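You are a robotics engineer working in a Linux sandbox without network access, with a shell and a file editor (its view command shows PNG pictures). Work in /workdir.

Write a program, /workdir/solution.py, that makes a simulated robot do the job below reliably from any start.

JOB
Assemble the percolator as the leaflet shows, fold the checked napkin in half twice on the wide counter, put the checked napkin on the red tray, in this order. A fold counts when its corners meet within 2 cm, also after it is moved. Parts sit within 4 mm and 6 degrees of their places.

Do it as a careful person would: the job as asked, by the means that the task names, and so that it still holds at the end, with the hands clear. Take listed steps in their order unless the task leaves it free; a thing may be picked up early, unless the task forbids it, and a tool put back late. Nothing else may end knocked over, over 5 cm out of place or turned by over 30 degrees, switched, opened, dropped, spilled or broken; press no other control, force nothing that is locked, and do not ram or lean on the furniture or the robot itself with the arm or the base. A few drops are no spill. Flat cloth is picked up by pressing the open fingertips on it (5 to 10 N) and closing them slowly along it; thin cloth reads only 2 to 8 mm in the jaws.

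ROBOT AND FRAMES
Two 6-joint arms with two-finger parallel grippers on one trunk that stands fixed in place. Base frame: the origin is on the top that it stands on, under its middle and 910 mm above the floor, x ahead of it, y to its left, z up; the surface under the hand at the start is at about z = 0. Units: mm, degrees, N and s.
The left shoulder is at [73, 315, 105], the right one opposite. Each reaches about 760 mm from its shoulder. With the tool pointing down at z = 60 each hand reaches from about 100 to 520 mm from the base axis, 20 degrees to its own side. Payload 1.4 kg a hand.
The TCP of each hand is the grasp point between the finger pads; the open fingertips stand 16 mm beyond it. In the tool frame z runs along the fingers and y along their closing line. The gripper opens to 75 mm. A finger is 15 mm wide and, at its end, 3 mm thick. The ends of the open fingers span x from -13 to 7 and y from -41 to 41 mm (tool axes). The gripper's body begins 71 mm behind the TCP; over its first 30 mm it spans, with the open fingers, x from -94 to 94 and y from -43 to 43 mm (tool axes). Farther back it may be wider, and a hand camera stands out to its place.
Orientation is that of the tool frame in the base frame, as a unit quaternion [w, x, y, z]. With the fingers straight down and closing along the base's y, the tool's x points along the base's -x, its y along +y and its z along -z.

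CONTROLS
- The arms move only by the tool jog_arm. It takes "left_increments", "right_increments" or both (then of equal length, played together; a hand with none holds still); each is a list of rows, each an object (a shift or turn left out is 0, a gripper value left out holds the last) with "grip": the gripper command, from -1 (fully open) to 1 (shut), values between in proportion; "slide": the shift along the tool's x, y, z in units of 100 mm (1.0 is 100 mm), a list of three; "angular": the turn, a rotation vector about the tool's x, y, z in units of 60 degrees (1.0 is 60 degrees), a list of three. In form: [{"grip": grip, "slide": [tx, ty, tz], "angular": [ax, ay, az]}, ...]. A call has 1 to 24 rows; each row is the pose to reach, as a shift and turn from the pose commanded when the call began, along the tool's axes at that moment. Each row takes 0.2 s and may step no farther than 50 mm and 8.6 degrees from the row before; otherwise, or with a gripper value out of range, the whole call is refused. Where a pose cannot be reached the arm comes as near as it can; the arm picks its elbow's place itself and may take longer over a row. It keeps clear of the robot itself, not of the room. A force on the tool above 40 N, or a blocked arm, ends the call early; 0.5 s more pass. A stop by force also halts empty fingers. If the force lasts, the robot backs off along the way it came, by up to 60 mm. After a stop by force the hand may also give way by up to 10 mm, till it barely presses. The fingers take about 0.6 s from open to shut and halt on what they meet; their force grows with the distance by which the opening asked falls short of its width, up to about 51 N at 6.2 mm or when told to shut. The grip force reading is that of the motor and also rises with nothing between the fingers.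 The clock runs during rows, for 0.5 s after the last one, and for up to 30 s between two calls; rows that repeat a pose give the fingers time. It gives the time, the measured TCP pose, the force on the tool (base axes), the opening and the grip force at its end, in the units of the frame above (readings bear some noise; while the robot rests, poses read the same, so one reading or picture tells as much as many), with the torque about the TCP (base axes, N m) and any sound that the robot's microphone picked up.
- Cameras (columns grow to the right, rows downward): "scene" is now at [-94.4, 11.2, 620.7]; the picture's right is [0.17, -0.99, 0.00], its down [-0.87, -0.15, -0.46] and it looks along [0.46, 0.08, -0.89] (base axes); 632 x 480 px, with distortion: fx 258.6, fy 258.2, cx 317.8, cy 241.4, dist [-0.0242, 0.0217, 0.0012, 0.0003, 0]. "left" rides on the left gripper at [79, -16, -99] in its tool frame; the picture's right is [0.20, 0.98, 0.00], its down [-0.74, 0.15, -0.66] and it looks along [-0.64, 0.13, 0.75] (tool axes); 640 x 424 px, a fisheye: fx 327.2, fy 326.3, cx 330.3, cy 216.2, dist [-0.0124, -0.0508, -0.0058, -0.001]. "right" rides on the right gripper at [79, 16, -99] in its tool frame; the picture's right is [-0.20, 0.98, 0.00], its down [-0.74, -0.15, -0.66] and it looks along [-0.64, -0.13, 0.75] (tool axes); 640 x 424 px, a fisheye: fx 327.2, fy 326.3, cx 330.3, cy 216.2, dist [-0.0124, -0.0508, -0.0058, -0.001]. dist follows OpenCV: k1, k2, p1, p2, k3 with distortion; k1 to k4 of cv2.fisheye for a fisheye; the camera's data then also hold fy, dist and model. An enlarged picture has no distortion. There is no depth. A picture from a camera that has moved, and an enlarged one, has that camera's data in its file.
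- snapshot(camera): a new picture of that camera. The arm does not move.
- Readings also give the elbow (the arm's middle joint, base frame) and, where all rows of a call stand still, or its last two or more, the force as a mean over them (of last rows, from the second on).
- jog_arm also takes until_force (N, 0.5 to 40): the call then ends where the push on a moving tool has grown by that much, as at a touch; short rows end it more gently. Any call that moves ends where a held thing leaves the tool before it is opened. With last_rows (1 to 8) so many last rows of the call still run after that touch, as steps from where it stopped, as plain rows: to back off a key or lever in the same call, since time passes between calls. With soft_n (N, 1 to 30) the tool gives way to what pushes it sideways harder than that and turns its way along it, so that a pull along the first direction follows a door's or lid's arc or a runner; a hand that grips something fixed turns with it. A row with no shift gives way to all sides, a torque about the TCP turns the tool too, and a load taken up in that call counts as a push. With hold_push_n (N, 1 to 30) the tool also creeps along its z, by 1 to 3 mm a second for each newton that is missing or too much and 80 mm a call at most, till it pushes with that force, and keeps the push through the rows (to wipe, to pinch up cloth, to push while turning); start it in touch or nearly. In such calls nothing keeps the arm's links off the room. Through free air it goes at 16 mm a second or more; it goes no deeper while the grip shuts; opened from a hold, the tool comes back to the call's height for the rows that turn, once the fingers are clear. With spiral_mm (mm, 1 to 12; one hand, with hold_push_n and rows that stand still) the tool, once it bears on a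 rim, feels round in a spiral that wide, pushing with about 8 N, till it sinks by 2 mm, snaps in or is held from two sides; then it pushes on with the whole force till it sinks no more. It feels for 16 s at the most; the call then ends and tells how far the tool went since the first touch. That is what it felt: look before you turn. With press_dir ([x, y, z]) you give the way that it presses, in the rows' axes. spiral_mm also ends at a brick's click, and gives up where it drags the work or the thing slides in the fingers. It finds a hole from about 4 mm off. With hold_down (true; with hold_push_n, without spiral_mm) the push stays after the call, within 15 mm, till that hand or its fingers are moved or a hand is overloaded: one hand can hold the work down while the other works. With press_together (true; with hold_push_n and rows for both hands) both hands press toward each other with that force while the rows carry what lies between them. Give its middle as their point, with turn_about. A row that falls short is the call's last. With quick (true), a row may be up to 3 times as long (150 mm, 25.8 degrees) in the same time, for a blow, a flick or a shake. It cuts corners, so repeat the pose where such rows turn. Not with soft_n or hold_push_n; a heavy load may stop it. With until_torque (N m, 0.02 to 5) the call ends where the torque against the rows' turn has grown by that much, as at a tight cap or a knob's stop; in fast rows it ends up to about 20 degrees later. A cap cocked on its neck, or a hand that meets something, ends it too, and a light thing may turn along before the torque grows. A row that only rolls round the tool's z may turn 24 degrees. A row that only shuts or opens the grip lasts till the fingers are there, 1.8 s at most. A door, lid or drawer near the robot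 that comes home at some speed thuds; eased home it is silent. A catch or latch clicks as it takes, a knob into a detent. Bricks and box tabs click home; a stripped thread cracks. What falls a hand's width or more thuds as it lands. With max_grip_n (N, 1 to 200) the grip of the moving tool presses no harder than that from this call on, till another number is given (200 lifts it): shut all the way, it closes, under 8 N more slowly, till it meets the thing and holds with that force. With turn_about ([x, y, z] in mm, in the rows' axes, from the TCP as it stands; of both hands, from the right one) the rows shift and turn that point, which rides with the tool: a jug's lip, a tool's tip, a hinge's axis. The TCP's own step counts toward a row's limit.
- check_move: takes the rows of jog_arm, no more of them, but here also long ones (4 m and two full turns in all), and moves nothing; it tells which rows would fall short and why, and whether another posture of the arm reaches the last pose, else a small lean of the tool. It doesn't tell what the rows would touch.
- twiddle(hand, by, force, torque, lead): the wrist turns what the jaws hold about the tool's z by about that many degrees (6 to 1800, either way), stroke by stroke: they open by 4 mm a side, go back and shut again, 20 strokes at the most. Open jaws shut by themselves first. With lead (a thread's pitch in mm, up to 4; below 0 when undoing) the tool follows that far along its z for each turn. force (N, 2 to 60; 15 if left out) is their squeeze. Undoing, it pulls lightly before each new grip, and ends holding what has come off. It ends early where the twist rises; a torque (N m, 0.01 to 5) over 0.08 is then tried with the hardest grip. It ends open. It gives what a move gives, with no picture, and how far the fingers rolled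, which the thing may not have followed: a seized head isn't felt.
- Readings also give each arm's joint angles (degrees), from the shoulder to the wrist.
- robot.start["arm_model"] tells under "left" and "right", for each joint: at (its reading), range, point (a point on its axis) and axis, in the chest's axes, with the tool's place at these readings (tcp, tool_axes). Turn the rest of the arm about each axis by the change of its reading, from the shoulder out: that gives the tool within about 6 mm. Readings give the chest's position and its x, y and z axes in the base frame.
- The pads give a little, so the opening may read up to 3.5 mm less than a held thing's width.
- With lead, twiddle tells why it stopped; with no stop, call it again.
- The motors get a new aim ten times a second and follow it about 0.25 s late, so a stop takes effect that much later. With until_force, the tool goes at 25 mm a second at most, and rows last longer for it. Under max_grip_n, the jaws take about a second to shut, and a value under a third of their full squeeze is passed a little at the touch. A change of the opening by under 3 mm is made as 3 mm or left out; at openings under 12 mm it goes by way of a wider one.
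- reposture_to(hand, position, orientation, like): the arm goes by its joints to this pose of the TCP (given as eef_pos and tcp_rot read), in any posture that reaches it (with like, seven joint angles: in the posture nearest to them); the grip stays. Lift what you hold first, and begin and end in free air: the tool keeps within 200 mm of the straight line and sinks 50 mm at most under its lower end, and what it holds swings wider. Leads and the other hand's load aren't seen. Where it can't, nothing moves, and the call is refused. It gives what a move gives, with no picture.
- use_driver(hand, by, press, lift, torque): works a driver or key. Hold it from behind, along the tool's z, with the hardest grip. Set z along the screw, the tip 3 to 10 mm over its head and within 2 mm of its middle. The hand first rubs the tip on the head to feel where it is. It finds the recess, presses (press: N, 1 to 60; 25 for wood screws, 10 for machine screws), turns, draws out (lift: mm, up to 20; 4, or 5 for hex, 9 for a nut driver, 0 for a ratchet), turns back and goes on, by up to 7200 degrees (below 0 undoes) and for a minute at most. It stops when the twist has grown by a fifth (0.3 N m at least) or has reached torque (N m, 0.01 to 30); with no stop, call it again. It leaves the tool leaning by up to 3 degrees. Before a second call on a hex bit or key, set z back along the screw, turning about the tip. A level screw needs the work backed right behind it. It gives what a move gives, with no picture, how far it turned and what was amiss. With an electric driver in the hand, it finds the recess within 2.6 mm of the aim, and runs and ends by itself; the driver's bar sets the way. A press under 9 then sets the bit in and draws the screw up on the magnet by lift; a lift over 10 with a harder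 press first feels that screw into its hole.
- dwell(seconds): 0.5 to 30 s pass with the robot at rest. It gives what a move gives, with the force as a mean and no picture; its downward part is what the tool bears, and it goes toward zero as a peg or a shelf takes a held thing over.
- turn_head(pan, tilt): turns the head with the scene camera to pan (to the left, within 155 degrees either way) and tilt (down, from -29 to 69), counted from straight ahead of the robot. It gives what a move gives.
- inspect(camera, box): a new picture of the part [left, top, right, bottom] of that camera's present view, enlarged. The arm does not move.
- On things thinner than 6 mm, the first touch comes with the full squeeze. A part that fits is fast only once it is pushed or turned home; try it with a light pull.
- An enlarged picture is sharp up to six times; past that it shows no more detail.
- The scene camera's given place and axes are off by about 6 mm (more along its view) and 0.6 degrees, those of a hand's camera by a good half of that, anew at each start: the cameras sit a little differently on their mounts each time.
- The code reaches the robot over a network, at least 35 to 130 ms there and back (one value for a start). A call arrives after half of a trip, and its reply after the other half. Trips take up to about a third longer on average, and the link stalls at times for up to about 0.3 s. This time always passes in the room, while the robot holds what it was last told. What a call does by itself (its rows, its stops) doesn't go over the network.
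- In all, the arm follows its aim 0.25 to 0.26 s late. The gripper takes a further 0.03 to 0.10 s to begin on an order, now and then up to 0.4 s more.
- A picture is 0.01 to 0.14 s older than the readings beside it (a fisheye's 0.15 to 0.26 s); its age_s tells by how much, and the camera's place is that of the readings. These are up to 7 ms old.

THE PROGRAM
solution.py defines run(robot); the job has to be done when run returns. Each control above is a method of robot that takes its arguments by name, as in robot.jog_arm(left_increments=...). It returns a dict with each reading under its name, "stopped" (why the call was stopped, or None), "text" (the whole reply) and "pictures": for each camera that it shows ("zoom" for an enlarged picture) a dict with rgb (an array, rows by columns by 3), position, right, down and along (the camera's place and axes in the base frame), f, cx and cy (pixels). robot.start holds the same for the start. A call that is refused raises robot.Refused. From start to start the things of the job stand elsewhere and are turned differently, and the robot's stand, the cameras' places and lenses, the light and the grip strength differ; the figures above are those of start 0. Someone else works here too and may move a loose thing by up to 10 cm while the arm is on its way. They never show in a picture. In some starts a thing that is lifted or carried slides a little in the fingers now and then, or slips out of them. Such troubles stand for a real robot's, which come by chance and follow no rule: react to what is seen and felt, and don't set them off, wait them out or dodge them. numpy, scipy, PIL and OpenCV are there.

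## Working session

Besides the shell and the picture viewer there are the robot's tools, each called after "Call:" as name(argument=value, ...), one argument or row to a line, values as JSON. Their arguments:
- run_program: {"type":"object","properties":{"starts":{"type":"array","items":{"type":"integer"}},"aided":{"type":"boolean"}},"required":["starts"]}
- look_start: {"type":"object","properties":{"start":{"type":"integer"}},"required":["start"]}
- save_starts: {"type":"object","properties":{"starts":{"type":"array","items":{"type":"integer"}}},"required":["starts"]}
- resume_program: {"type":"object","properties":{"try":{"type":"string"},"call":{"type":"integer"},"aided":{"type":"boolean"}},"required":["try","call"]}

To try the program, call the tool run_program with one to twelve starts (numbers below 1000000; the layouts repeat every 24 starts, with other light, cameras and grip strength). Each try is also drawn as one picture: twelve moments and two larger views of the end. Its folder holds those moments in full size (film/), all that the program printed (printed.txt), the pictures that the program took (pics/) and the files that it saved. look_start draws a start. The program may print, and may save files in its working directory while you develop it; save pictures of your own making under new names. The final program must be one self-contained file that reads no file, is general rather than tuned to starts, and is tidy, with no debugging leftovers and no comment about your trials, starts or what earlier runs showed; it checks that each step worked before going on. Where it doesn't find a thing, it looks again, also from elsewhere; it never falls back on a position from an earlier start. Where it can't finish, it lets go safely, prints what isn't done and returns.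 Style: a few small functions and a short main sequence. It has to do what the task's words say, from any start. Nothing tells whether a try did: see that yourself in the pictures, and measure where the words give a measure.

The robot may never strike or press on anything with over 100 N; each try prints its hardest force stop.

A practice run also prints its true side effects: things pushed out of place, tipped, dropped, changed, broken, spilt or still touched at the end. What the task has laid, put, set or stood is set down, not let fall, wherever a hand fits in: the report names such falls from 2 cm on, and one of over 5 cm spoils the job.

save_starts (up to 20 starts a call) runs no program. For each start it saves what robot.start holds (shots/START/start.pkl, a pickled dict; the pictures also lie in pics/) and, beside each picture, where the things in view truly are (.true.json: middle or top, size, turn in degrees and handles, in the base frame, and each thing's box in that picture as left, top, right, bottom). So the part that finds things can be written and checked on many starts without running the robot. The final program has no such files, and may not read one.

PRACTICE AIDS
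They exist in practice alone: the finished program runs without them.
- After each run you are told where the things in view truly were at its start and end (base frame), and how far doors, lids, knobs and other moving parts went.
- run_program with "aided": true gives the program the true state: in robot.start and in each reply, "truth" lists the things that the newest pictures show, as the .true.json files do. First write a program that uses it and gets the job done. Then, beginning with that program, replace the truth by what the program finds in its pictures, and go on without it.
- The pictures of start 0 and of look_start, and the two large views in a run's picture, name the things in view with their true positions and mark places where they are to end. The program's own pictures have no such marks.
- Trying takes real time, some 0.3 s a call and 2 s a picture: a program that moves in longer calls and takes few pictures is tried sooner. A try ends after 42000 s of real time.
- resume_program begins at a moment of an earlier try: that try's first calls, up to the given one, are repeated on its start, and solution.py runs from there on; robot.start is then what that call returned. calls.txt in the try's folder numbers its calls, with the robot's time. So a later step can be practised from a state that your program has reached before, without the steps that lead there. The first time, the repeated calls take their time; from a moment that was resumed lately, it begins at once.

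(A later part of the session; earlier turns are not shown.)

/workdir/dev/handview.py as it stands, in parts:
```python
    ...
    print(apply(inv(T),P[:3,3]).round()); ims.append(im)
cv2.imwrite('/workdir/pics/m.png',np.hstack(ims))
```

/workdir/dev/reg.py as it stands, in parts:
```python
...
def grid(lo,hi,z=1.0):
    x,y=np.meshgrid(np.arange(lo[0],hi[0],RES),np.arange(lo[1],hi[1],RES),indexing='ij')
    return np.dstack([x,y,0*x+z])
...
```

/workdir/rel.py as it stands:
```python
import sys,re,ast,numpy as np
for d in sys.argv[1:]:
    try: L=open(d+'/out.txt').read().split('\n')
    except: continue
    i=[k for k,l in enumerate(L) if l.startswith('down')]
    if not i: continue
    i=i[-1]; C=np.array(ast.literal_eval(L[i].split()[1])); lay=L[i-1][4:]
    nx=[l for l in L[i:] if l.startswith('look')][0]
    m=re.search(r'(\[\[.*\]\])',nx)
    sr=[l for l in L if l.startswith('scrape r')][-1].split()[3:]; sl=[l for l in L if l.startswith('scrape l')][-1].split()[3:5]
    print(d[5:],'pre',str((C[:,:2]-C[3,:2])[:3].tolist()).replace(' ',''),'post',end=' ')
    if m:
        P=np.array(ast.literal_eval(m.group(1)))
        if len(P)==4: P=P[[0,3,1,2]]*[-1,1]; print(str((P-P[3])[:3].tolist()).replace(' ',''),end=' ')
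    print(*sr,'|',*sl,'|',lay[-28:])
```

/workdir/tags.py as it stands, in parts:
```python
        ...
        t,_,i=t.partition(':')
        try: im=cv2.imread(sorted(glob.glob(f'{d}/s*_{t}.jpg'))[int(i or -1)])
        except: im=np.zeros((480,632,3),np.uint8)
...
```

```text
truly, at the start (base frame, mm): percolator middle [441.0, 120.0, 58.0], turned -131.0 degrees; pump stem middle [281.0, 349.0, 56.0], turned -178.0 degrees; coffee strainer middle [407.0, 349.0, 22.0], turned -178.0 degrees; spreader disc middle [402.0, 480.0, 10.0], turned -178.0 degrees; percolator lid middle [278.0, 467.0, 24.0], turned -178.0 degrees; checked napkin middle [392.0, -166.0, 0.0], its own corners [[164.0, -63.0, 1.0], [288.0, -384.0, 1.0], [609.0, -266.0, 1.0], [486.0, 54.0, 1.0]], 100% lying open; wide counter top [400.0, 70.0, 0.0], turned -90.0 degrees; red tray top [339.0, 412.0, 4.0], turned -178.0 degrees; red tray middle [339.0, 412.0, 6.0], turned -178.0 degrees; microwave door middle [481.0, -493.0, 144.0], turned to 0.0 degrees (shut 0.0, open 100.0); microwave time dial middle [236.0, -468.0, 149.0], turned to 0.0 degrees (shut 0.0, open 330.0); microwave stop button middle [258.0, -477.0, 47.0], slid to -0.0 (shut 0.0, open 2.0); microwave start button middle [214.0, -477.0, 47.0], slid to -0.0 (shut 0.0, open 2.0); orange t-shirt middle [195.0, 794.0, 2.0], its own corners (two of the hem, then the upper outer ends) [[362.0, 1025.0, 2.0], [29.0, 1025.0, 2.0], [-57.0, 679.0, 3.0], [447.0, 679.0, 3.0]], the middle of its top edge [195.0, 591.0, 2.0], 100% lying open; microwave turntable middle [472.0, -663.0, 49.0], turned to 0.0 degrees (shut 0.0, open 90.0)
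truly, at the end (base frame, mm): percolator middle [441.0, 120.0, 58.0], turned -131.0 degrees; pump stem middle [281.0, 349.0, 56.0], turned -178.0 degrees; coffee strainer middle [407.0, 349.0, 22.0], turned -178.0 degrees; spreader disc middle [402.0, 480.0, 10.0], turned -178.0 degrees; percolator lid middle [278.0, 467.0, 24.0], turned -178.0 degrees; checked napkin middle [349.0, -163.0, 5.0], its own corners [[278.0, -244.0, 14.0], [276.0, -245.0, 1.0], [262.0, -238.0, 2.0], [284.0, -245.0, 10.0]], 29% lying open; wide counter top [400.0, 70.0, 0.0], turned -90.0 degrees; red tray top [339.0, 412.0, 4.0], turned -178.0 degrees; microwave time dial middle [236.0, -468.0, 149.0], turned to 0.0 degrees (shut 0.0, open 330.0); microwave door middle [481.0, -493.0, 144.0], turned to 0.0 degrees (shut 0.0, open 100.0); microwave stop button middle [258.0, -477.0, 47.0], slid to -0.0 (shut 0.0, open 2.0); red tray middle [339.0, 412.0, 6.0], turned -178.0 degrees; microwave start button middle [214.0, -477.0, 47.0], slid to -0.0 (shut 0.0, open 2.0); glass dish middle [425.0, -678.0, 296.0], turned 180.0 degrees
truly, parts that move: microwave door turns from 0 (shut) to 100 (open) degrees: 0 at the start, 0 to 0 on the way, 0 at the end; microwave time dial turns from 0 (shut) to 330 (open) degrees: 0 at the start, 0 to 0 on the way, 0 at the end; microwave stop button slides from 0 (shut) to 2 (open) mm: -0 at the start, -0 to -0 on the way, -0 at the end; microwave start button slides from 0 (shut) to 2 (open) mm: -0 at the start, -0 to -0 on the way, -0 at the end; microwave turntable turns from 0 (shut) to 90 (open) degrees: 0 at the start, 0 to 0 on the way, 0 at the end; toaster cancel button slides from 0 (shut) to 2 (open) mm: -0 at the start, -0 to -0 on the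 way, -0 at the end; toaster browning dial turns from 0 (shut) to 250 (open) degrees: 100 at the start, 100 to 100 on the way, 100 at the end; back bar stool seat turns from -90 (shut) to 90 (open) degrees: 0 at the start, 0 to 0 on the way, 0 at the end

start 172: the program ran to its end; ended at 184 s after 126 calls; force stops 0; side effects: none; picture: runs/161_start172/film.png
truly, at the start (base frame, mm): percolator middle [410.0, 139.0, 58.0], turned -155.0 degrees; pump stem middle [406.0, 322.0, 56.0], turned -88.0 degrees; coil spring middle [348.0, 385.0, 12.0], turned -88.0 degrees; coffee strainer middle [408.0, 449.0, 22.0], turned -88.0 degrees; spreader disc middle [276.0, 445.0, 10.0], turned -88.0 degrees; percolator lid middle [288.0, 321.0, 24.0], turned -88.0 degrees; checked napkin middle [375.0, -202.0, 0.0], its own corners [[186.0, -38.0, 1.0], [214.0, -380.0, 1.0], [555.0, -359.0, 1.0], [527.0, -17.0, 1.0]], 100% lying open; wide counter top [400.0, 20.0, 0.0], turned -90.0 degrees; red tray top [344.0, 381.0, 4.0], turned -88.0 degrees; red tray middle [344.0, 381.0, 6.0], turned -88.0 degrees; microwave door middle [481.0, -543.0, 144.0], turned to 0.0 degrees (shut 0.0, open 100.0); orange t-shirt middle [195.0, 744.0, 2.0], its own corners (two of the hem, then the upper outer ends) [[362.0, 975.0, 2.0], [29.0, 975.0, 2.0], [-57.0, 629.0, 3.0], [447.0, 629.0, 3.0]], the middle of its top edge [195.0, 541.0, 2.0], 100% lying open; microwave time dial middle [236.0, -518.0, 149.0], turned to 0.0 degrees (shut 0.0, open 330.0); microwave stop button middle [258.0, -527.0, 47.0], slid to -0.0 (shut 0.0, open 2.0); microwave start button middle [214.0, -527.0, 47.0], slid to -0.0 (shut 0.0, open 2.0); microwave turntable middle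 [472.0, -713.0, 49.0], turned to 0.0 degrees (shut 0.0, open 90.0)
truly, at the end (base frame, mm): percolator middle [410.0, 139.0, 58.0], turned -155.0 degrees; pump stem middle [406.0, 322.0, 56.0], turned -88.0 degrees; coil spring middle [348.0, 385.0, 12.0], turned -88.0 degrees; coffee strainer middle [408.0, 449.0, 22.0], turned -88.0 degrees; spreader disc middle [276.0, 445.0, 10.0], turned -88.0 degrees; percolator lid middle [288.0, 321.0, 24.0], turned -88.0 degrees; checked napkin middle [303.0, -178.0, 2.0], its own corners [[463.0, -266.0, 1.0], [134.0, -249.0, 1.0], [126.0, -243.0, 2.0], [460.0, -260.0, 12.0]], 52% lying open; wide counter top [400.0, 20.0, 0.0], turned -90.0 degrees; red tray top [344.0, 381.0, 4.0], turned -88.0 degrees; microwave door middle [481.0, -543.0, 144.0], turned to 0.0 degrees (shut 0.0, open 100.0); microwave stop button middle [258.0, -527.0, 47.0], slid to -0.0 (shut 0.0, open 2.0); microwave start button middle [214.0, -527.0, 47.0], slid to -0.0 (shut 0.0, open 2.0); microwave time dial middle [236.0, -518.0, 149.0], turned to 0.0 degrees (shut 0.0, open 330.0); red tray middle [344.0, 381.0, 6.0], turned -88.0 degrees; microwave turntable middle [472.0, -713.0, 49.0], turned to 0.0 degrees (shut 0.0, open 90.0)
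truly, parts that move: microwave door turns from 0 (shut) to 100 (open) degrees: 0 at the start, 0 to 0 on the way, 0 at the end; microwave time dial turns from 0 (shut) to 330 (open) degrees: 0 at the start, 0 to 0 on the way, 0 at the end; microwave stop button slides from 0 (shut) to 2 (open) mm: -0 at the start, -0 to -0 on the way, -0 at the end; microwave start button slides from 0 (shut) to 2 (open) mm: -0 at the start, -0 to -0 on the way, -0 at the end; microwave turntable turns from 0 (shut) to 90 (open) degrees: 0 at the start, 0 to 0 on the way, 0 at the end; toaster cancel button slides from 0 (shut) to 2 (open) mm: -0 at the start, -0 to -0 on the way, -0 at the end; toaster browning dial turns from 0 (shut) to 250 (open) degrees: 100 at the start, 100 to 100 on the way, 100 at the end

start 173: the program ran to its end; ended at 285 s after 196 calls; force stops 0; side effects: none; picture: runs/161_start173/film.png
truly, at the start (base frame, mm): percolator middle [386.0, 98.0, 58.0], turned -168.0 degrees; pump stem middle [278.0, 461.0, 56.0], turned 86.0 degrees; coil spring middle [329.0, 393.0, 12.0], turned 86.0 degrees; coffee strainer middle [263.0, 336.0, 22.0], turned 86.0 degrees; spreader disc middle [394.0, 326.0, 10.0], turned 86.0 degrees; percolator lid middle [395.0, 450.0, 24.0], turned 86.0 degrees; checked napkin middle [353.0, -197.0, 0.0], its own corners [[136.0, -73.0, 1.0], [228.0, -403.0, 1.0], [560.0, -318.0, 1.0], [468.0, 12.0, 1.0]], 100% lying open; wide counter top [400.0, 70.0, 0.0], turned -90.0 degrees; red tray top [333.0, 397.0, 4.0], turned 86.0 degrees; red tray middle [333.0, 397.0, 6.0], turned 86.0 degrees; microwave door middle [481.0, -493.0, 144.0], turned to 0.0 degrees (shut 0.0, open 100.0); microwave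 time dial middle [236.0, -468.0, 149.0], turned to 0.0 degrees (shut 0.0, open 330.0); microwave stop button middle [258.0, -477.0, 47.0], slid to -0.0 (shut 0.0, open 2.0); orange t-shirt middle [195.0, 794.0, 2.0], its own corners (two of the hem, then the upper outer ends) [[362.0, 1025.0, 2.0], [29.0, 1025.0, 2.0], [-57.0, 679.0, 3.0], [447.0, 679.0, 3.0]], the middle of its top edge [195.0, 591.0, 2.0], 100% lying open; microwave start button middle [214.0, -477.0, 47.0], slid to -0.0 (shut 0.0, open 2.0); microwave turntable middle [472.0, -663.0, 49.0], turned to 0.0 degrees (shut 0.0, open 90.0)
truly, at the end (base frame, mm): percolator middle [386.0, 98.0, 58.0], turned -168.0 degrees; pump stem middle [278.0, 461.0, 56.0], turned 86.0 degrees; coil spring middle [329.0, 393.0, 12.0], turned 86.0 degrees; coffee strainer middle [263.0, 336.0, 22.0], turned 86.0 degrees; spreader disc middle [394.0, 326.0, 10.0], turned 86.0 degrees; percolator lid middle [395.0, 450.0, 24.0], turned 86.0 degrees; checked napkin middle [344.0, -178.0, 4.0], its own corners [[278.0, -254.0, 15.0], [274.0, -263.0, 1.0], [263.0, -257.0, 2.0], [281.0, -252.0, 11.0]], 27% lying open; red tray top [333.0, 397.0, 4.0], turned 86.0 degrees; microwave time dial middle [236.0, -468.0, 149.0], turned to 0.0 degrees (shut 0.0, open 330.0); microwave door middle [481.0, -493.0, 144.0], turned to 0.0 degrees (shut 0.0, open 100.0); microwave stop button middle [258.0, -477.0, 47.0], slid to -0.0 (shut 0.0, open 2.0); red tray middle [333.0, 397.0, 6.0], turned 86.0 degrees; microwave start button middle [214.0, -477.0, 47.0], slid to -0.0 (shut 0.0, open 2.0); glass dish middle [425.0, -678.0, 296.0], turned 180.0 degrees
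truly, parts that move: microwave door turns from 0 (shut) to 100 (open) degrees: 0 at the start, 0 to 0 on the way, 0 at the end; microwave time dial turns from 0 (shut) to 330 (open) degrees: 0 at the start, 0 to 0 on the way, 0 at the end; microwave stop button slides from 0 (shut) to 2 (open) mm: -0 at the start, -0 to -0 on the way, -0 at the end; microwave start button slides from 0 (shut) to 2 (open) mm: -0 at the start, -0 to -0 on the way, -0 at the end; microwave turntable turns from 0 (shut) to 90 (open) degrees: 0 at the start, 0 to 0 on the way, 0 at the end; toaster cancel button slides from 0 (shut) to 2 (open) mm: -0 at the start, -0 to -0 on the way, -0 at the end; toaster browning dial turns from 0 (shut) to 250 (open) degrees: 100 at the start, 100 to 100 on the way, 100 at the end

start 174: the program ran to its end; ended at 343 s after 258 calls; force stops 0; side effects: none; picture: runs/161_start174/film.png
truly, at the start (base frame, mm): percolator middle [397.0, 113.0, 58.0], turned 34.0 degrees; pump stem middle [277.0, 458.0, 56.0], turned 101.0 degrees; coil spring middle [344.0, 405.0, 12.0], turned 101.0 degrees; coffee strainer middle [295.0, 333.0, 22.0], turned 101.0 degrees; spreader disc middle [425.0, 357.0, 10.0], turned 101.0 degrees; percolator lid middle [393.0, 478.0, 24.0], turned 101.0 degrees; checked napkin middle [400.0, -146.0, 0.0], its own corners [[220.0, 28.0, 1.0], [229.0, -316.0, 1.0], [571.0, -312.0, 1.0], [562.0, 31.0, 1.0]], 100% lying open; wide counter top [400.0, 70.0, 0.0], turned -90.0 degrees; red tray top [347.0, 410.0, 4.0], turned 101.0 degrees; red tray middle [347.0, 410.0, 6.0], turned 101.0 degrees; microwave door middle [481.0, -493.0, 144.0], turned to 0.0 degrees (shut 0.0, open 100.0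); microwave time dial middle [236.0, -468.0, 149.0], turned to 0.0 degrees (shut 0.0, open 330.0); microwave stop button middle [258.0, -477.0, 47.0], slid to -0.0 (shut 0.0, open 2.0); microwave start button middle [214.0, -477.0, 47.0], slid to -0.0 (shut 0.0, open 2.0); orange t-shirt middle [195.0, 794.0, 2.0], its own corners (two of the hem, then the upper outer ends) [[362.0, 1025.0, 2.0], [29.0, 1025.0, 2.0], [-57.0, 679.0, 3.0], [447.0, 679.0, 3.0]], the middle of its top edge [195.0, 591.0, 2.0], 100% lying open; microwave turntable middle [472.0, -663.0, 49.0], turned to 0.0 degrees (shut 0.0, open 90.0)
truly, at the end (base frame, mm): percolator middle [397.0, 113.0, 58.0], turned 34.0 degrees; pump stem middle [277.0, 458.0, 56.0], turned 101.0 degrees; coil spring middle [344.0, 405.0, 12.0], turned 101.0 degrees; coffee strainer middle [295.0, 333.0, 22.0], turned 101.0 degrees; spreader disc middle [425.0, 357.0, 10.0], turned 101.0 degrees; percolator lid middle [393.0, 478.0, 24.0], turned 101.0 degrees; checked napkin middle [379.0, -181.0, 8.0], its own corners [[313.0, -268.0, 1.0], [293.0, -264.0, 1.0], [301.0, -256.0, 2.0], [351.0, -225.0, 2.0]], 25% lying open; wide counter top [400.0, 70.0, 0.0], turned -90.0 degrees; red tray top [347.0, 410.0, 4.0], turned 101.0 degrees; microwave time dial middle [236.0, -468.0, 149.0], turned to 0.0 degrees (shut 0.0, open 330.0); microwave door middle [481.0, -493.0, 144.0], turned to 0.0 degrees (shut 0.0, open 100.0); microwave stop button middle [258.0, -477.0, 47.0], slid to -0.0 (shut 0.0, open 2.0); microwave start button middle [214.0, -477.0, 47.0], slid to -0.0 (shut 0.0, open 2.0); glass dish middle [425.0, -678.0, 296.0], turned 180.0 degrees; red tray middle [347.0, 410.0, 6.0], turned 101.0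 degrees; percolator leaflet middle [627.0, 272.0, 133.0], turned -90.0 degrees
truly, parts that move: microwave door turns from 0 (shut) to 100 (open) degrees: 0 at the start, 0 to 0 on the way, 0 at the end; microwave time dial turns from 0 (shut) to 330 (open) degrees: 0 at the start, 0 to 0 on the way, 0 at the end; microwave stop button slides from 0 (shut) to 2 (open) mm: -0 at the start, -0 to -0 on the way, -0 at the end; microwave start button slides from 0 (shut) to 2 (open) mm: -0 at the start, -0 to -0 on the way, -0 at the end; microwave turntable turns from 0 (shut) to 90 (open) degrees: 0 at the start, 0 to 0 on the way, 0 at the end; toaster cancel button slides from 0 (shut) to 2 (open) mm: -0 at the start, -0 to -0 on the way, -0 at the end; toaster browning dial turns from 0 (shut) to 250 (open) degrees: 100 at the start, 100 to 100 on the way, 100 at the end; toaster lever slides from 0 (shut) to 76 (open) mm: -0 at the start, -0 to -0 on the way, -0 at the end

start 175: the program ran to its end; ended at 300 s after 223 calls; force stops 0; side effects: none; picture: runs/161_start175/film.png
truly, at the start (base frame, mm): percolator middle [326.0, 106.0, 58.0], turned -173.0 degrees; pump stem middle [414.0, 278.0, 56.0], turned -81.0 degrees; coil spring middle [348.0, 333.0, 12.0], turned -81.0 degrees; coffee strainer middle [400.0, 404.0, 22.0], turned -81.0 degrees; spreader disc middle [270.0, 384.0, 10.0], turned -81.0 degrees; percolator lid middle [297.0, 262.0, 24.0], turned -81.0 degrees; checked napkin middle [375.0, -177.0, 0.0], its own corners [[173.0, -30.0, 1.0], [229.0, -368.0, 1.0], [568.0, -318.0, 1.0], [511.0, 20.0, 1.0]], 100% lying open; wide counter top [400.0, 70.0, 0.0], turned -90.0 degrees; red tray top [345.0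, 328.0, 4.0], turned -81.0 degrees; red tray middle [345.0, 328.0, 6.0], turned -81.0 degrees; microwave door middle [481.0, -493.0, 144.0], turned to 0.0 degrees (shut 0.0, open 100.0); microwave time dial middle [236.0, -468.0, 149.0], turned to 0.0 degrees (shut 0.0, open 330.0); microwave stop button middle [258.0, -477.0, 47.0], slid to -0.0 (shut 0.0, open 2.0); percolator leaflet middle [659.0, 262.0, 133.0], turned -88.0 degrees; microwave start button middle [214.0, -477.0, 47.0], slid to -0.0 (shut 0.0, open 2.0); microwave turntable middle [472.0, -663.0, 49.0], turned to 0.0 degrees (shut 0.0, open 90.0)
truly, at the end (base frame, mm): percolator middle [326.0, 106.0, 58.0], turned -173.0 degrees; pump stem middle [414.0, 278.0, 56.0], turned -81.0 degrees; coil spring middle [348.0, 333.0, 12.0], turned -81.0 degrees; coffee strainer middle [400.0, 404.0, 22.0], turned -81.0 degrees; spreader disc middle [270.0, 384.0, 10.0], turned -81.0 degrees; percolator lid middle [297.0, 262.0, 24.0], turned -81.0 degrees; checked napkin middle [288.0, -222.0, 4.0], its own corners [[215.0, -291.0, 10.0], [199.0, -292.0, 1.0], [190.0, -287.0, 1.0], [222.0, -283.0, 5.0]], 28% lying open; wide counter top [400.0, 70.0, 0.0], turned -90.0 degrees; red tray top [345.0, 328.0, 4.0], turned -81.0 degrees; microwave time dial middle [236.0, -468.0, 149.0], turned to 0.0 degrees (shut 0.0, open 330.0); microwave door middle [481.0, -493.0, 144.0], turned to 0.0 degrees (shut 0.0, open 100.0); red tray middle [345.0, 328.0, 6.0], turned -81.0 degrees; microwave stop button middle [258.0, -477.0, 47.0], slid to -0.0 (shut 0.0, open 2.0); microwave start button middle [214.0, -477.0, 47.0], slid to -0.0 (shut 0.0, open 2.0); glass dish middle [425.0, -678.0, 296.0], turned 180.0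 degrees; percolator leaflet middle [659.0, 262.0, 133.0], turned -88.0 degrees
truly, parts that move: microwave door turns from 0 (shut) to 100 (open) degrees: 0 at the start, 0 to 0 on the way, 0 at the end; microwave time dial turns from 0 (shut) to 330 (open) degrees: 0 at the start, 0 to 0 on the way, 0 at the end; microwave stop button slides from 0 (shut) to 2 (open) mm: -0 at the start, -0 to -0 on the way, -0 at the end; microwave start button slides from 0 (shut) to 2 (open) mm: -0 at the start, -0 to -0 on the way, -0 at the end; microwave turntable turns from 0 (shut) to 90 (open) degrees: 0 at the start, 0 to 0 on the way, 0 at the end; toaster cancel button slides from 0 (shut) to 2 (open) mm: -0 at the start, -0 to -0 on the way, -0 at the end; toaster browning dial turns from 0 (shut) to 250 (open) degrees: 100 at the start, 100 to 100 on the way, 100 at the end; back bar stool seat turns from -90 (shut) to 90 (open) degrees: 0 at the start, 0 to 0 on the way, 0 at the end

start 176: the program ran to its end; ended at 316 s after 215 calls; force stops 0; side effects: none; picture: runs/161_start176/film.png
truly, at the start (base frame, mm): percolator middle [333.0, 38.0, 58.0], turned 175.0 degrees; pump stem middle [242.0, 242.0, 56.0], turned 173.0 degrees; coil spring middle [312.0, 290.0, 12.0], turned 173.0 degrees; coffee strainer middle [366.0, 221.0, 22.0], turned 173.0 degrees; spreader disc middle [382.0, 352.0, 10.0], turned 173.0 degrees; percolator lid middle [258.0, 359.0, 24.0], turned 173.0 degrees; checked napkin middle [330.0, -194.0, 0.0], its own corners [[121.0, -56.0, 1.0], [193.0, -391.0, 1.0], [529.0, -326.0, 1.0], [457.0, 9.0, 1.0]], 100% lying open; wide counter top [350.0, 20.0, 0.0], turned -90.0 degrees; red tray top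 [309.0, 294.0, 4.0], turned 173.0 degrees; red tray middle [309.0, 294.0, 6.0], turned 173.0 degrees; microwave door middle [431.0, -543.0, 144.0], turned to 0.0 degrees (shut 0.0, open 100.0); microwave stop button middle [208.0, -527.0, 47.0], slid to -0.0 (shut 0.0, open 2.0); microwave time dial middle [186.0, -518.0, 149.0], turned to 0.0 degrees (shut 0.0, open 330.0); percolator leaflet middle [671.0, 124.0, 133.0], turned -88.0 degrees; microwave start button middle [164.0, -527.0, 47.0], slid to -0.0 (shut 0.0, open 2.0); splint basket middle [580.0, 630.0, 43.0], turned -180.0 degrees
truly, at the end (base frame, mm): percolator middle [333.0, 38.0, 58.0], turned 175.0 degrees; pump stem middle [242.0, 242.0, 56.0], turned 173.0 degrees; coil spring middle [312.0, 290.0, 12.0], turned 173.0 degrees; coffee strainer middle [366.0, 221.0, 22.0], turned 173.0 degrees; spreader disc middle [382.0, 352.0, 10.0], turned 173.0 degrees; percolator lid middle [258.0, 359.0, 24.0], turned 173.0 degrees; checked napkin middle [359.0, -233.0, 5.0], its own corners [[293.0, -310.0, 4.0], [280.0, -315.0, 1.0], [278.0, -313.0, 1.0], [293.0, -308.0, 11.0]], 28% lying open; microwave time dial middle [186.0, -518.0, 149.0], turned to 0.0 degrees (shut 0.0, open 330.0); microwave door middle [431.0, -543.0, 144.0], turned to 0.0 degrees (shut 0.0, open 100.0); red tray middle [309.0, 294.0, 6.0], turned 173.0 degrees; microwave stop button middle [208.0, -527.0, 47.0], slid to -0.0 (shut 0.0, open 2.0); microwave start button middle [164.0, -527.0, 47.0], slid to -0.0 (shut 0.0, open 2.0); glass dish middle [375.0, -728.0, 296.0], turned 180.0 degrees
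truly, parts that move: microwave door turns from 0 (shut) to 100 (open) degrees: 0 at the start, 0 to 0 on the way, 0 at the end; microwave stop button slides from 0 (shut) to 2 (open) mm: -0 at the start, -0 to -0 on the way, -0 at the end; microwave time dial turns from 0 (shut) to 330 (open) degrees: 0 at the start, 0 to 0 on the way, 0 at the end; microwave start button slides from 0 (shut) to 2 (open) mm: -0 at the start, -0 to -0 on the way, -0 at the end; toaster cancel button slides from 0 (shut) to 2 (open) mm: -0 at the start, -0 to -0 on the way, -0 at the end; microwave turntable turns from 0 (shut) to 90 (open) degrees: 0 at the start, 0 to 0 on the way, 0 at the end; toaster browning dial turns from 0 (shut) to 250 (open) degrees: 100 at the start, 100 to 100 on the way, 100 at the end; back bar stool seat turns from -90 (shut) to 90 (open) degrees: 0 at the start, 0 to 0 on the way, 0 at the end

start 177: the program ran to its end; ended at 310 s after 230 calls; force stops 0; side effects: none; picture: runs/161_start177/film.png
truly, at the start (base frame, mm): percolator middle [412.0, 113.0, 58.0], turned 174.0 degrees; pump stem middle [229.0, 399.0, 56.0], turned 104.0 degrees; coil spring middle [299.0, 351.0, 12.0], turned 104.0 degrees; coffee strainer middle [253.0, 276.0, 22.0], turned 104.0 degrees; spreader disc middle [381.0, 307.0, 10.0], turned 104.0 degrees; percolator lid middle [344.0, 426.0, 24.0], turned 104.0 degrees; checked napkin middle [390.0, -178.0, 0.0], its own corners [[193.0, -23.0, 1.0], [237.0, -364.0, 1.0], [577.0, -326.0, 1.0], [533.0, 14.0, 1.0]], 100% lying open; wide counter top [400.0, 70.0, 0.0], turned -90.0 degrees; red tray top [301.0, 355.0, 4.0], turned 104.0 degrees; microwave door middle [481.0, -493.0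, 144.0], turned to 0.0 degrees (shut 0.0, open 100.0); red tray middle [301.0, 355.0, 6.0], turned 104.0 degrees; microwave time dial middle [236.0, -468.0, 149.0], turned to 0.0 degrees (shut 0.0, open 330.0); microwave stop button middle [258.0, -477.0, 47.0], slid to -0.0 (shut 0.0, open 2.0); microwave start button middle [214.0, -477.0, 47.0], slid to -0.0 (shut 0.0, open 2.0); orange t-shirt middle [195.0, 794.0, 2.0], its own corners (two of the hem, then the upper outer ends) [[362.0, 1025.0, 2.0], [29.0, 1025.0, 2.0], [-57.0, 679.0, 3.0], [447.0, 679.0, 3.0]], the middle of its top edge [195.0, 591.0, 2.0], 100% lying open; microwave turntable middle [472.0, -663.0, 49.0], turned to 0.0 degrees (shut 0.0, open 90.0)
truly, at the end (base frame, mm): percolator middle [412.0, 113.0, 58.0], turned 174.0 degrees; pump stem middle [229.0, 399.0, 56.0], turned 104.0 degrees; coil spring middle [299.0, 351.0, 12.0], turned 104.0 degrees; coffee strainer middle [253.0, 276.0, 22.0], turned 104.0 degrees; spreader disc middle [381.0, 307.0, 10.0], turned 104.0 degrees; percolator lid middle [344.0, 426.0, 24.0], turned 104.0 degrees; checked napkin middle [367.0, -169.0, 4.0], its own corners [[314.0, -258.0, 4.0], [300.0, -262.0, 1.0], [288.0, -257.0, 1.0], [308.0, -265.0, 1.0]], 29% lying open; wide counter top [400.0, 70.0, 0.0], turned -90.0 degrees; red tray top [301.0, 355.0, 4.0], turned 104.0 degrees; microwave time dial middle [236.0, -468.0, 149.0], turned to 0.0 degrees (shut 0.0, open 330.0); microwave door middle [481.0, -493.0, 144.0], turned to 0.0 degrees (shut 0.0, open 100.0); microwave stop button middle [258.0, -477.0, 47.0], slid to -0.0 (shut 0.0, open 2.0); glass dish middle [425.0, -678.0, 296.0], turned 180.0 degrees; red tray middle [301.0,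 355.0, 6.0], turned 104.0 degrees; microwave start button middle [214.0, -477.0, 47.0], slid to -0.0 (shut 0.0, open 2.0)
truly, parts that move: microwave door turns from 0 (shut) to 100 (open) degrees: 0 at the start, 0 to 0 on the way, 0 at the end; microwave time dial turns from 0 (shut) to 330 (open) degrees: 0 at the start, 0 to 0 on the way, 0 at the end; microwave stop button slides from 0 (shut) to 2 (open) mm: -0 at the start, -0 to -0 on the way, -0 at the end; microwave start button slides from 0 (shut) to 2 (open) mm: -0 at the start, -0 to -0 on the way, -0 at the end; microwave turntable turns from 0 (shut) to 90 (open) degrees: 0 at the start, 0 to 0 on the way, 0 at the end; toaster cancel button slides from 0 (shut) to 2 (open) mm: -0 at the start, -0 to -0 on the way, -0 at the end; toaster browning dial turns from 0 (shut) to 250 (open) degrees: 100 at the start, 100 to 100 on the way, 100 at the end

start 183: the program ran to its end; ended at 301 s after 227 calls; force stops 0; side effects: none; picture: runs/161_start183/film.png
truly, at the start (base frame, mm): percolator middle [431.0, 76.0, 58.0], turned 178.0 degrees; pump stem middle [247.0, 307.0, 56.0], turned -166.0 degrees; coil spring middle [296.0, 377.0, 12.0], turned -166.0 degrees; coffee strainer middle [371.0, 331.0, 22.0], turned -166.0 degrees; spreader disc middle [340.0, 459.0, 10.0], turned -166.0 degrees; percolator lid middle [222.0, 422.0, 24.0], turned -166.0 degrees; checked napkin middle [406.0, -187.0, 0.0], its own corners [[267.0, 22.0, 1.0], [203.0, -315.0, 1.0], [537.0, -386.0, 1.0], [602.0, -49.0, 1.0]], 100% lying open; wide counter top [400.0, 70.0, 0.0], turned -90.0 degrees; red tray top [292.0, 380.0, 4.0], turned -166.0 degrees; red tray middle [292.0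, 380.0, 6.0], turned -166.0 degrees; microwave door middle [481.0, -493.0, 144.0], turned to 0.0 degrees (shut 0.0, open 100.0); microwave time dial middle [236.0, -468.0, 149.0], turned to 0.0 degrees (shut 0.0, open 330.0); microwave stop button middle [258.0, -477.0, 47.0], slid to -0.0 (shut 0.0, open 2.0); microwave start button middle [214.0, -477.0, 47.0], slid to -0.0 (shut 0.0, open 2.0); orange t-shirt middle [195.0, 794.0, 2.0], its own corners (two of the hem, then the upper outer ends) [[362.0, 1025.0, 2.0], [29.0, 1025.0, 2.0], [-57.0, 679.0, 3.0], [447.0, 679.0, 3.0]], the middle of its top edge [195.0, 591.0, 2.0], 100% lying open; microwave turntable middle [472.0, -663.0, 49.0], turned to 0.0 degrees (shut 0.0, open 90.0)
truly, at the end (base frame, mm): percolator middle [431.0, 76.0, 58.0], turned 178.0 degrees; pump stem middle [247.0, 307.0, 56.0], turned -166.0 degrees; coil spring middle [296.0, 377.0, 12.0], turned -166.0 degrees; coffee strainer middle [371.0, 331.0, 22.0], turned -166.0 degrees; spreader disc middle [340.0, 459.0, 10.0], turned -166.0 degrees; percolator lid middle [222.0, 422.0, 24.0], turned -166.0 degrees; checked napkin middle [332.0, -231.0, 5.0], its own corners [[254.0, -295.0, 8.0], [251.0, -299.0, 1.0], [240.0, -298.0, 1.0], [249.0, -300.0, 14.0]], 28% lying open; wide counter top [400.0, 70.0, 0.0], turned -90.0 degrees; red tray top [292.0, 380.0, 4.0], turned -166.0 degrees; microwave time dial middle [236.0, -468.0, 149.0], turned to 0.0 degrees (shut 0.0, open 330.0); microwave door middle [481.0, -493.0, 144.0], turned to 0.0 degrees (shut 0.0, open 100.0); microwave stop button middle [258.0, -477.0, 47.0], slid to -0.0 (shut 0.0, open 2.0); microwave start button middle [214.0, -477.0, 47.0], slid to -0.0 (shut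 0.0, open 2.0); red tray middle [292.0, 380.0, 6.0], turned -166.0 degrees; glass dish middle [425.0, -678.0, 296.0], turned 180.0 degrees
truly, parts that move: microwave door turns from 0 (shut) to 100 (open) degrees: 0 at the start, 0 to 0 on the way, 0 at the end; microwave time dial turns from 0 (shut) to 330 (open) degrees: 0 at the start, 0 to 0 on the way, 0 at the end; microwave stop button slides from 0 (shut) to 2 (open) mm: -0 at the start, -0 to -0 on the way, -0 at the end; microwave start button slides from 0 (shut) to 2 (open) mm: -0 at the start, -0 to -0 on the way, -0 at the end; microwave turntable turns from 0 (shut) to 90 (open) degrees: 0 at the start, 0 to 0 on the way, 0 at the end; toaster cancel button slides from 0 (shut) to 2 (open) mm: -0 at the start, -0 to -0 on the way, -0 at the end; toaster browning dial turns from 0 (shut) to 250 (open) degrees: 100 at the start, 100 to 100 on the way, 100 at the end

start 191: the program ran to its end; ended at 325 s after 232 calls; force stops 0; side effects: none; picture: runs/161_start191/film.png
truly, at the start (base frame, mm): percolator middle [350.0, 80.0, 58.0], turned 179.0 degrees; pump stem middle [251.0, 299.0, 56.0], turned 170.0 degrees; coil spring middle [323.0, 344.0, 12.0], turned 170.0 degrees; coffee strainer middle [374.0, 272.0, 22.0], turned 170.0 degrees; spreader disc middle [396.0, 403.0, 10.0], turned 170.0 degrees; percolator lid middle [272.0, 415.0, 24.0], turned 170.0 degrees; checked napkin middle [400.0, -146.0, 0.0], its own corners [[220.0, 28.0, 1.0], [229.0, -316.0, 1.0], [571.0, -312.0, 1.0], [562.0, 31.0, 1.0]], 100% lying open; wide counter top [400.0, 70.0, 0.0], turned -90.0 degrees; red tray top [320.0, 348.0, 4.0], turned 170.0 degrees; red tray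 middle [320.0, 348.0, 6.0], turned 170.0 degrees; microwave door middle [481.0, -493.0, 144.0], turned to 0.0 degrees (shut 0.0, open 100.0); microwave time dial middle [236.0, -468.0, 149.0], turned to 0.0 degrees (shut 0.0, open 330.0); microwave stop button middle [258.0, -477.0, 47.0], slid to -0.0 (shut 0.0, open 2.0); microwave start button middle [214.0, -477.0, 47.0], slid to -0.0 (shut 0.0, open 2.0); percolator leaflet middle [717.0, 97.0, 133.0], turned -101.0 degrees; microwave turntable middle [472.0, -663.0, 49.0], turned to 0.0 degrees (shut 0.0, open 90.0)
truly, at the end (base frame, mm): percolator middle [350.0, 80.0, 58.0], turned -177.0 degrees; pump stem middle [251.0, 299.0, 56.0], turned 170.0 degrees; coil spring middle [323.0, 344.0, 12.0], turned 170.0 degrees; coffee strainer middle [374.0, 272.0, 22.0], turned 170.0 degrees; spreader disc middle [396.0, 403.0, 10.0], turned 170.0 degrees; percolator lid middle [272.0, 415.0, 24.0], turned 170.0 degrees; checked napkin middle [350.0, -203.0, 5.0], its own corners [[286.0, -284.0, 8.0], [278.0, -287.0, 1.0], [266.0, -280.0, 1.0], [282.0, -279.0, 12.0]], 28% lying open; wide counter top [400.0, 70.0, 0.0], turned -90.0 degrees; red tray top [320.0, 348.0, 4.0], turned 170.0 degrees; microwave time dial middle [236.0, -468.0, 149.0], turned to 0.0 degrees (shut 0.0, open 330.0); microwave door middle [481.0, -493.0, 144.0], turned to 0.0 degrees (shut 0.0, open 100.0); red tray middle [320.0, 348.0, 6.0], turned 170.0 degrees; microwave stop button middle [258.0, -477.0, 47.0], slid to -0.0 (shut 0.0, open 2.0); microwave start button middle [214.0, -477.0, 47.0], slid to -0.0 (shut 0.0, open 2.0); glass dish middle [425.0, -678.0, 296.0], turned 180.0 degrees
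truly, parts that move: microwave door turns from 0 (shut) to 100 (open) degrees: 0 at the start, 0 to 0 on the way, 0 at the end; microwave time dial turns from 0 (shut) to 330 (open) degrees: 0 at the start, 0 to 0 on the way, 0 at the end; microwave stop button slides from 0 (shut) to 2 (open) mm: -0 at the start, -0 to -0 on the way, -0 at the end; microwave start button slides from 0 (shut) to 2 (open) mm: -0 at the start, -0 to -0 on the way, -0 at the end; microwave turntable turns from 0 (shut) to 90 (open) degrees: 0 at the start, 0 to 0 on the way, 0 at the end; toaster cancel button slides from 0 (shut) to 2 (open) mm: -0 at the start, -0 to -0 on the way, -0 at the end; toaster browning dial turns from 0 (shut) to 250 (open) degrees: 100 at the start, 100 to 100 on the way, 100 at the end; toaster lever slides from 0 (shut) to 76 (open) mm: -0 at the start, -0 to -0 on the way, -0 at the end
```

```bash
cd /workdir; python3 rel.py runs/161_*; for d in runs/161_*; do echo ${d:14} $(grep -A4 '^pinch' $d/out.txt | grep '^look' | sed 's/.*gaps//; s/#.*//') $(grep -h '^span\|FAILED' $d/out.txt) $(grep -c '^scrape' $d/out.txt); done
```

```text
161_start168 pre [[-34,8],[-37,7],[-9,-1]] post [[-29,5],[-29,4],[-9,-1]] 3.10 46 [[-3,-2,8],[2,-3,11]] | 2.10 44 | 285:231/130 283:36=-2,5
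161_start169 pre [[-32,-3],[-35,7],[-8,-7]] post [[-19,-4],[-21,2],[-9,-6]] 1.90 44 [[1,-3,5],[-4,-3,16]] | 1.90 45 | 276:233/126 266:35=2,2
161_start170 pre [[-38,7],[-40,11],[-7,-1]] post [[-29,-2],[-33,13],[-6,0]] 2.20 45 [[-2,-4,8],[-2,-4,16]] | 2.20 43 | 273:232/127 269:39=2,1
161_start171 pre [[-27,2],[-31,-1],[-14,-6]] post [[-16,-5],[-22,-5],[-14,-6]] 2.30 37 [[-1,-3,7],[8,-3,14]] | 1.60 38 | 270:240/127 266:33=4,-4
161_start173 pre [[-25,14],[-28,13],[-11,-5]] post [[-15,4],[-18,6],[-11,-5]] 1.80 52 [[-6,-3,8],[1,-3,15]] | 1.90 44 | /127 272:45=11,11 270:32=5,7
161_start174 pre [[-34,3],[-48,39],[7,-9]] post [[-12,-12],[-48,33],[8,-9]] 1.60 55 [[-10,-2,6],[-37,-17,4]] | 1.90 46 | 26 289:25=-10,-10 290:45=0,0
161_start175 pre [[-28,11],[-31,13],[-8,-2]] post [[-25,1],[-30,10],[-9,-3]] 1.80 42 [[-2,-2,7],[1,-2,15]] | 2.10 28 | 266:242/127 256:39=3,4
161_start176 pre [[-29,10],[-31,9],[-2,-3]] post [[-15,2],[-15,4],[-2,-2]] 2.20 52 [[-7,-2,11],[-4,-2,14]] | 1.90 37 | 273:238/127 277:32=-1,11
161_start177 pre [[-35,0],[-34,-7],[-11,-5]] post [[-26,-3],[-19,-10],[-11,-6]] 2.20 52 [[3,-3,0],[6,-2,-6]] | 1.90 36 | 292:229/128 280:36=2,0
161_start183 pre [[-29,10],[-31,3],[-11,-2]] post [[-13,6],[-9,0],[-11,1]] 2.30 44 [[-3,-3,11],[5,-3,15]] | 1.40 32 | 265:247/130 243:31=3,1
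161_start191 pre [[-26,10],[-30,5],[-11,-6]] post [[-20,-5],[-16,0],[-12,-7]] 2.20 43 [[-3,-1,9],[4,-1,13]] | 1.80 38 | 127 282:39=11,11 297:25=6,12
168 9 9 [[-3,-9],[-3,-9]] z 17 span 98+-1.0 112+0.3 115+0.6 116+1.8 2
169 11 11 [[-7,-8],[-7,-9]] z 17 span 107+0.7 127 129+0.3 130+1.0 2
170 9 7 [[-3,-6],[-5,-7]] z 17 span 101+-0.5 120 122+0.4 124+0.8 2
171 13 14 [[-8,-12],[1,-13]] z 17 span 89 112 115 115+0.8 2
172 9 10 [[-6,-8],[-5,-8]] z 17 FAILED the napkin is not where it was seen 1
173 11 11 [[-7,-9],[-1,-11]] z 17 span 110 118+0.5 119+0.5 120+0.9 2
174 36 12 [[-10,7],[-35,7]] z 17 span 105+0.3 125 127+0.6 129+1.1 2
175 9 9 [[-4,-8],[0,-9]] z 17 span 99+-0.5 116 117 119+0.8 2
176 9 8 [[-3,-7],[-4,-8]] z 17 span 105+-0.5 105+-0.5 107+0.3 109+0.9 2
177 10 12 [[-7,-10],[0,-10]] z 17 span 94 104 107 109+1.0 2
183 8 8 [[0,-8],[1,-8]] z 17 span 86+0.8 94 95 97+0.8 2
191 11 13 [[-9,-10],[-3,-11]] z 17 span 95+-0.5 112 115+0.5 116+1.2 2
```

```bash
cd /workdir && cat > grid.py <<'E'
import cv2,numpy as np,sys,glob
# grid.py tag size cols dirs
t,_,i=sys.argv[1].partition(':'); S=int(sys.argv[2]); n=int(sys.argv[3]); ims=[]
for d in sys.argv[4:]:
    try: im=cv2.imread(sorted(glob.glob(f'{d}/s*_{t}.jpg'))[int(i or -1)])
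    except: continue
    im=im if im.shape[0]==260 else im[40:460,90:545] if im.shape[0]==480 else im[:,90:550]
    im=cv2.resize((255*(im/max(np.percentile(im,99),1)).clip(0,1)**.9).astype(np.uint8),(S,S*12//13),interpolation=cv2.INTER_AREA); cv2.putText(im,d[5:],(2,14),0,.5,(0,255,255),1); ims.append(im)
ims+=[0*ims[0]]*(-len(ims)%n)
cv2.imwrite('pics/m.png',np.vstack([np.hstack(ims[k:k+n]) for k in range(0,len(ims),n)]))
E
python3 grid.py z 300 6 runs/161_*; grep -v '^ *touch\|^mount' runs/161_start174/out.txt | head -12 | cut -c1-200; tail -4 runs/161_start172/out.txt; grep -h '^lay' runs/161_start1{73,91}/out.txt
```

```text
look [ 392. -138.] 0 [338. 336.] gaps z 2 # 13
arr 392 -138 0 -27 > 286 -137 0 15
approach right [ 391.8 -137.7] 300.29 0 62.00
slid [-105. 0. 0.] 27
look [ 282. -136.] -1 [335. 325.] gaps z 4 # 64
arr 282 -136 -1 8 > 286 -137 0 15
stances [ 0. -1. 0.] [ 0. -1. 0.] 15.00
level [13 11 -27 -26 0 -9 0] [-16 0 13 10 0]
pinch 1.90 1.90
look [ 344. -170.] 2 [167. 338.] gaps 36 12 [[-10,7],[-35,7]] z 17 # 105
arr 344 -170 92 -49 > 295 -170 0 21
approach right [ 344.5 -170.1] 382.38 0 62.00
touch right 1.89
scrape r [5,-1,(-23,4),(-24,16)] 1.60 9 [[6,-50,56],[-5,2,6]]
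touch right -0.90
FAILED the napkin is not where it was seen
lay 277:229/127 272:45=11,11 270:32=5,7
lay 285:231/127 282:39=11,11 297:25=6,12
```

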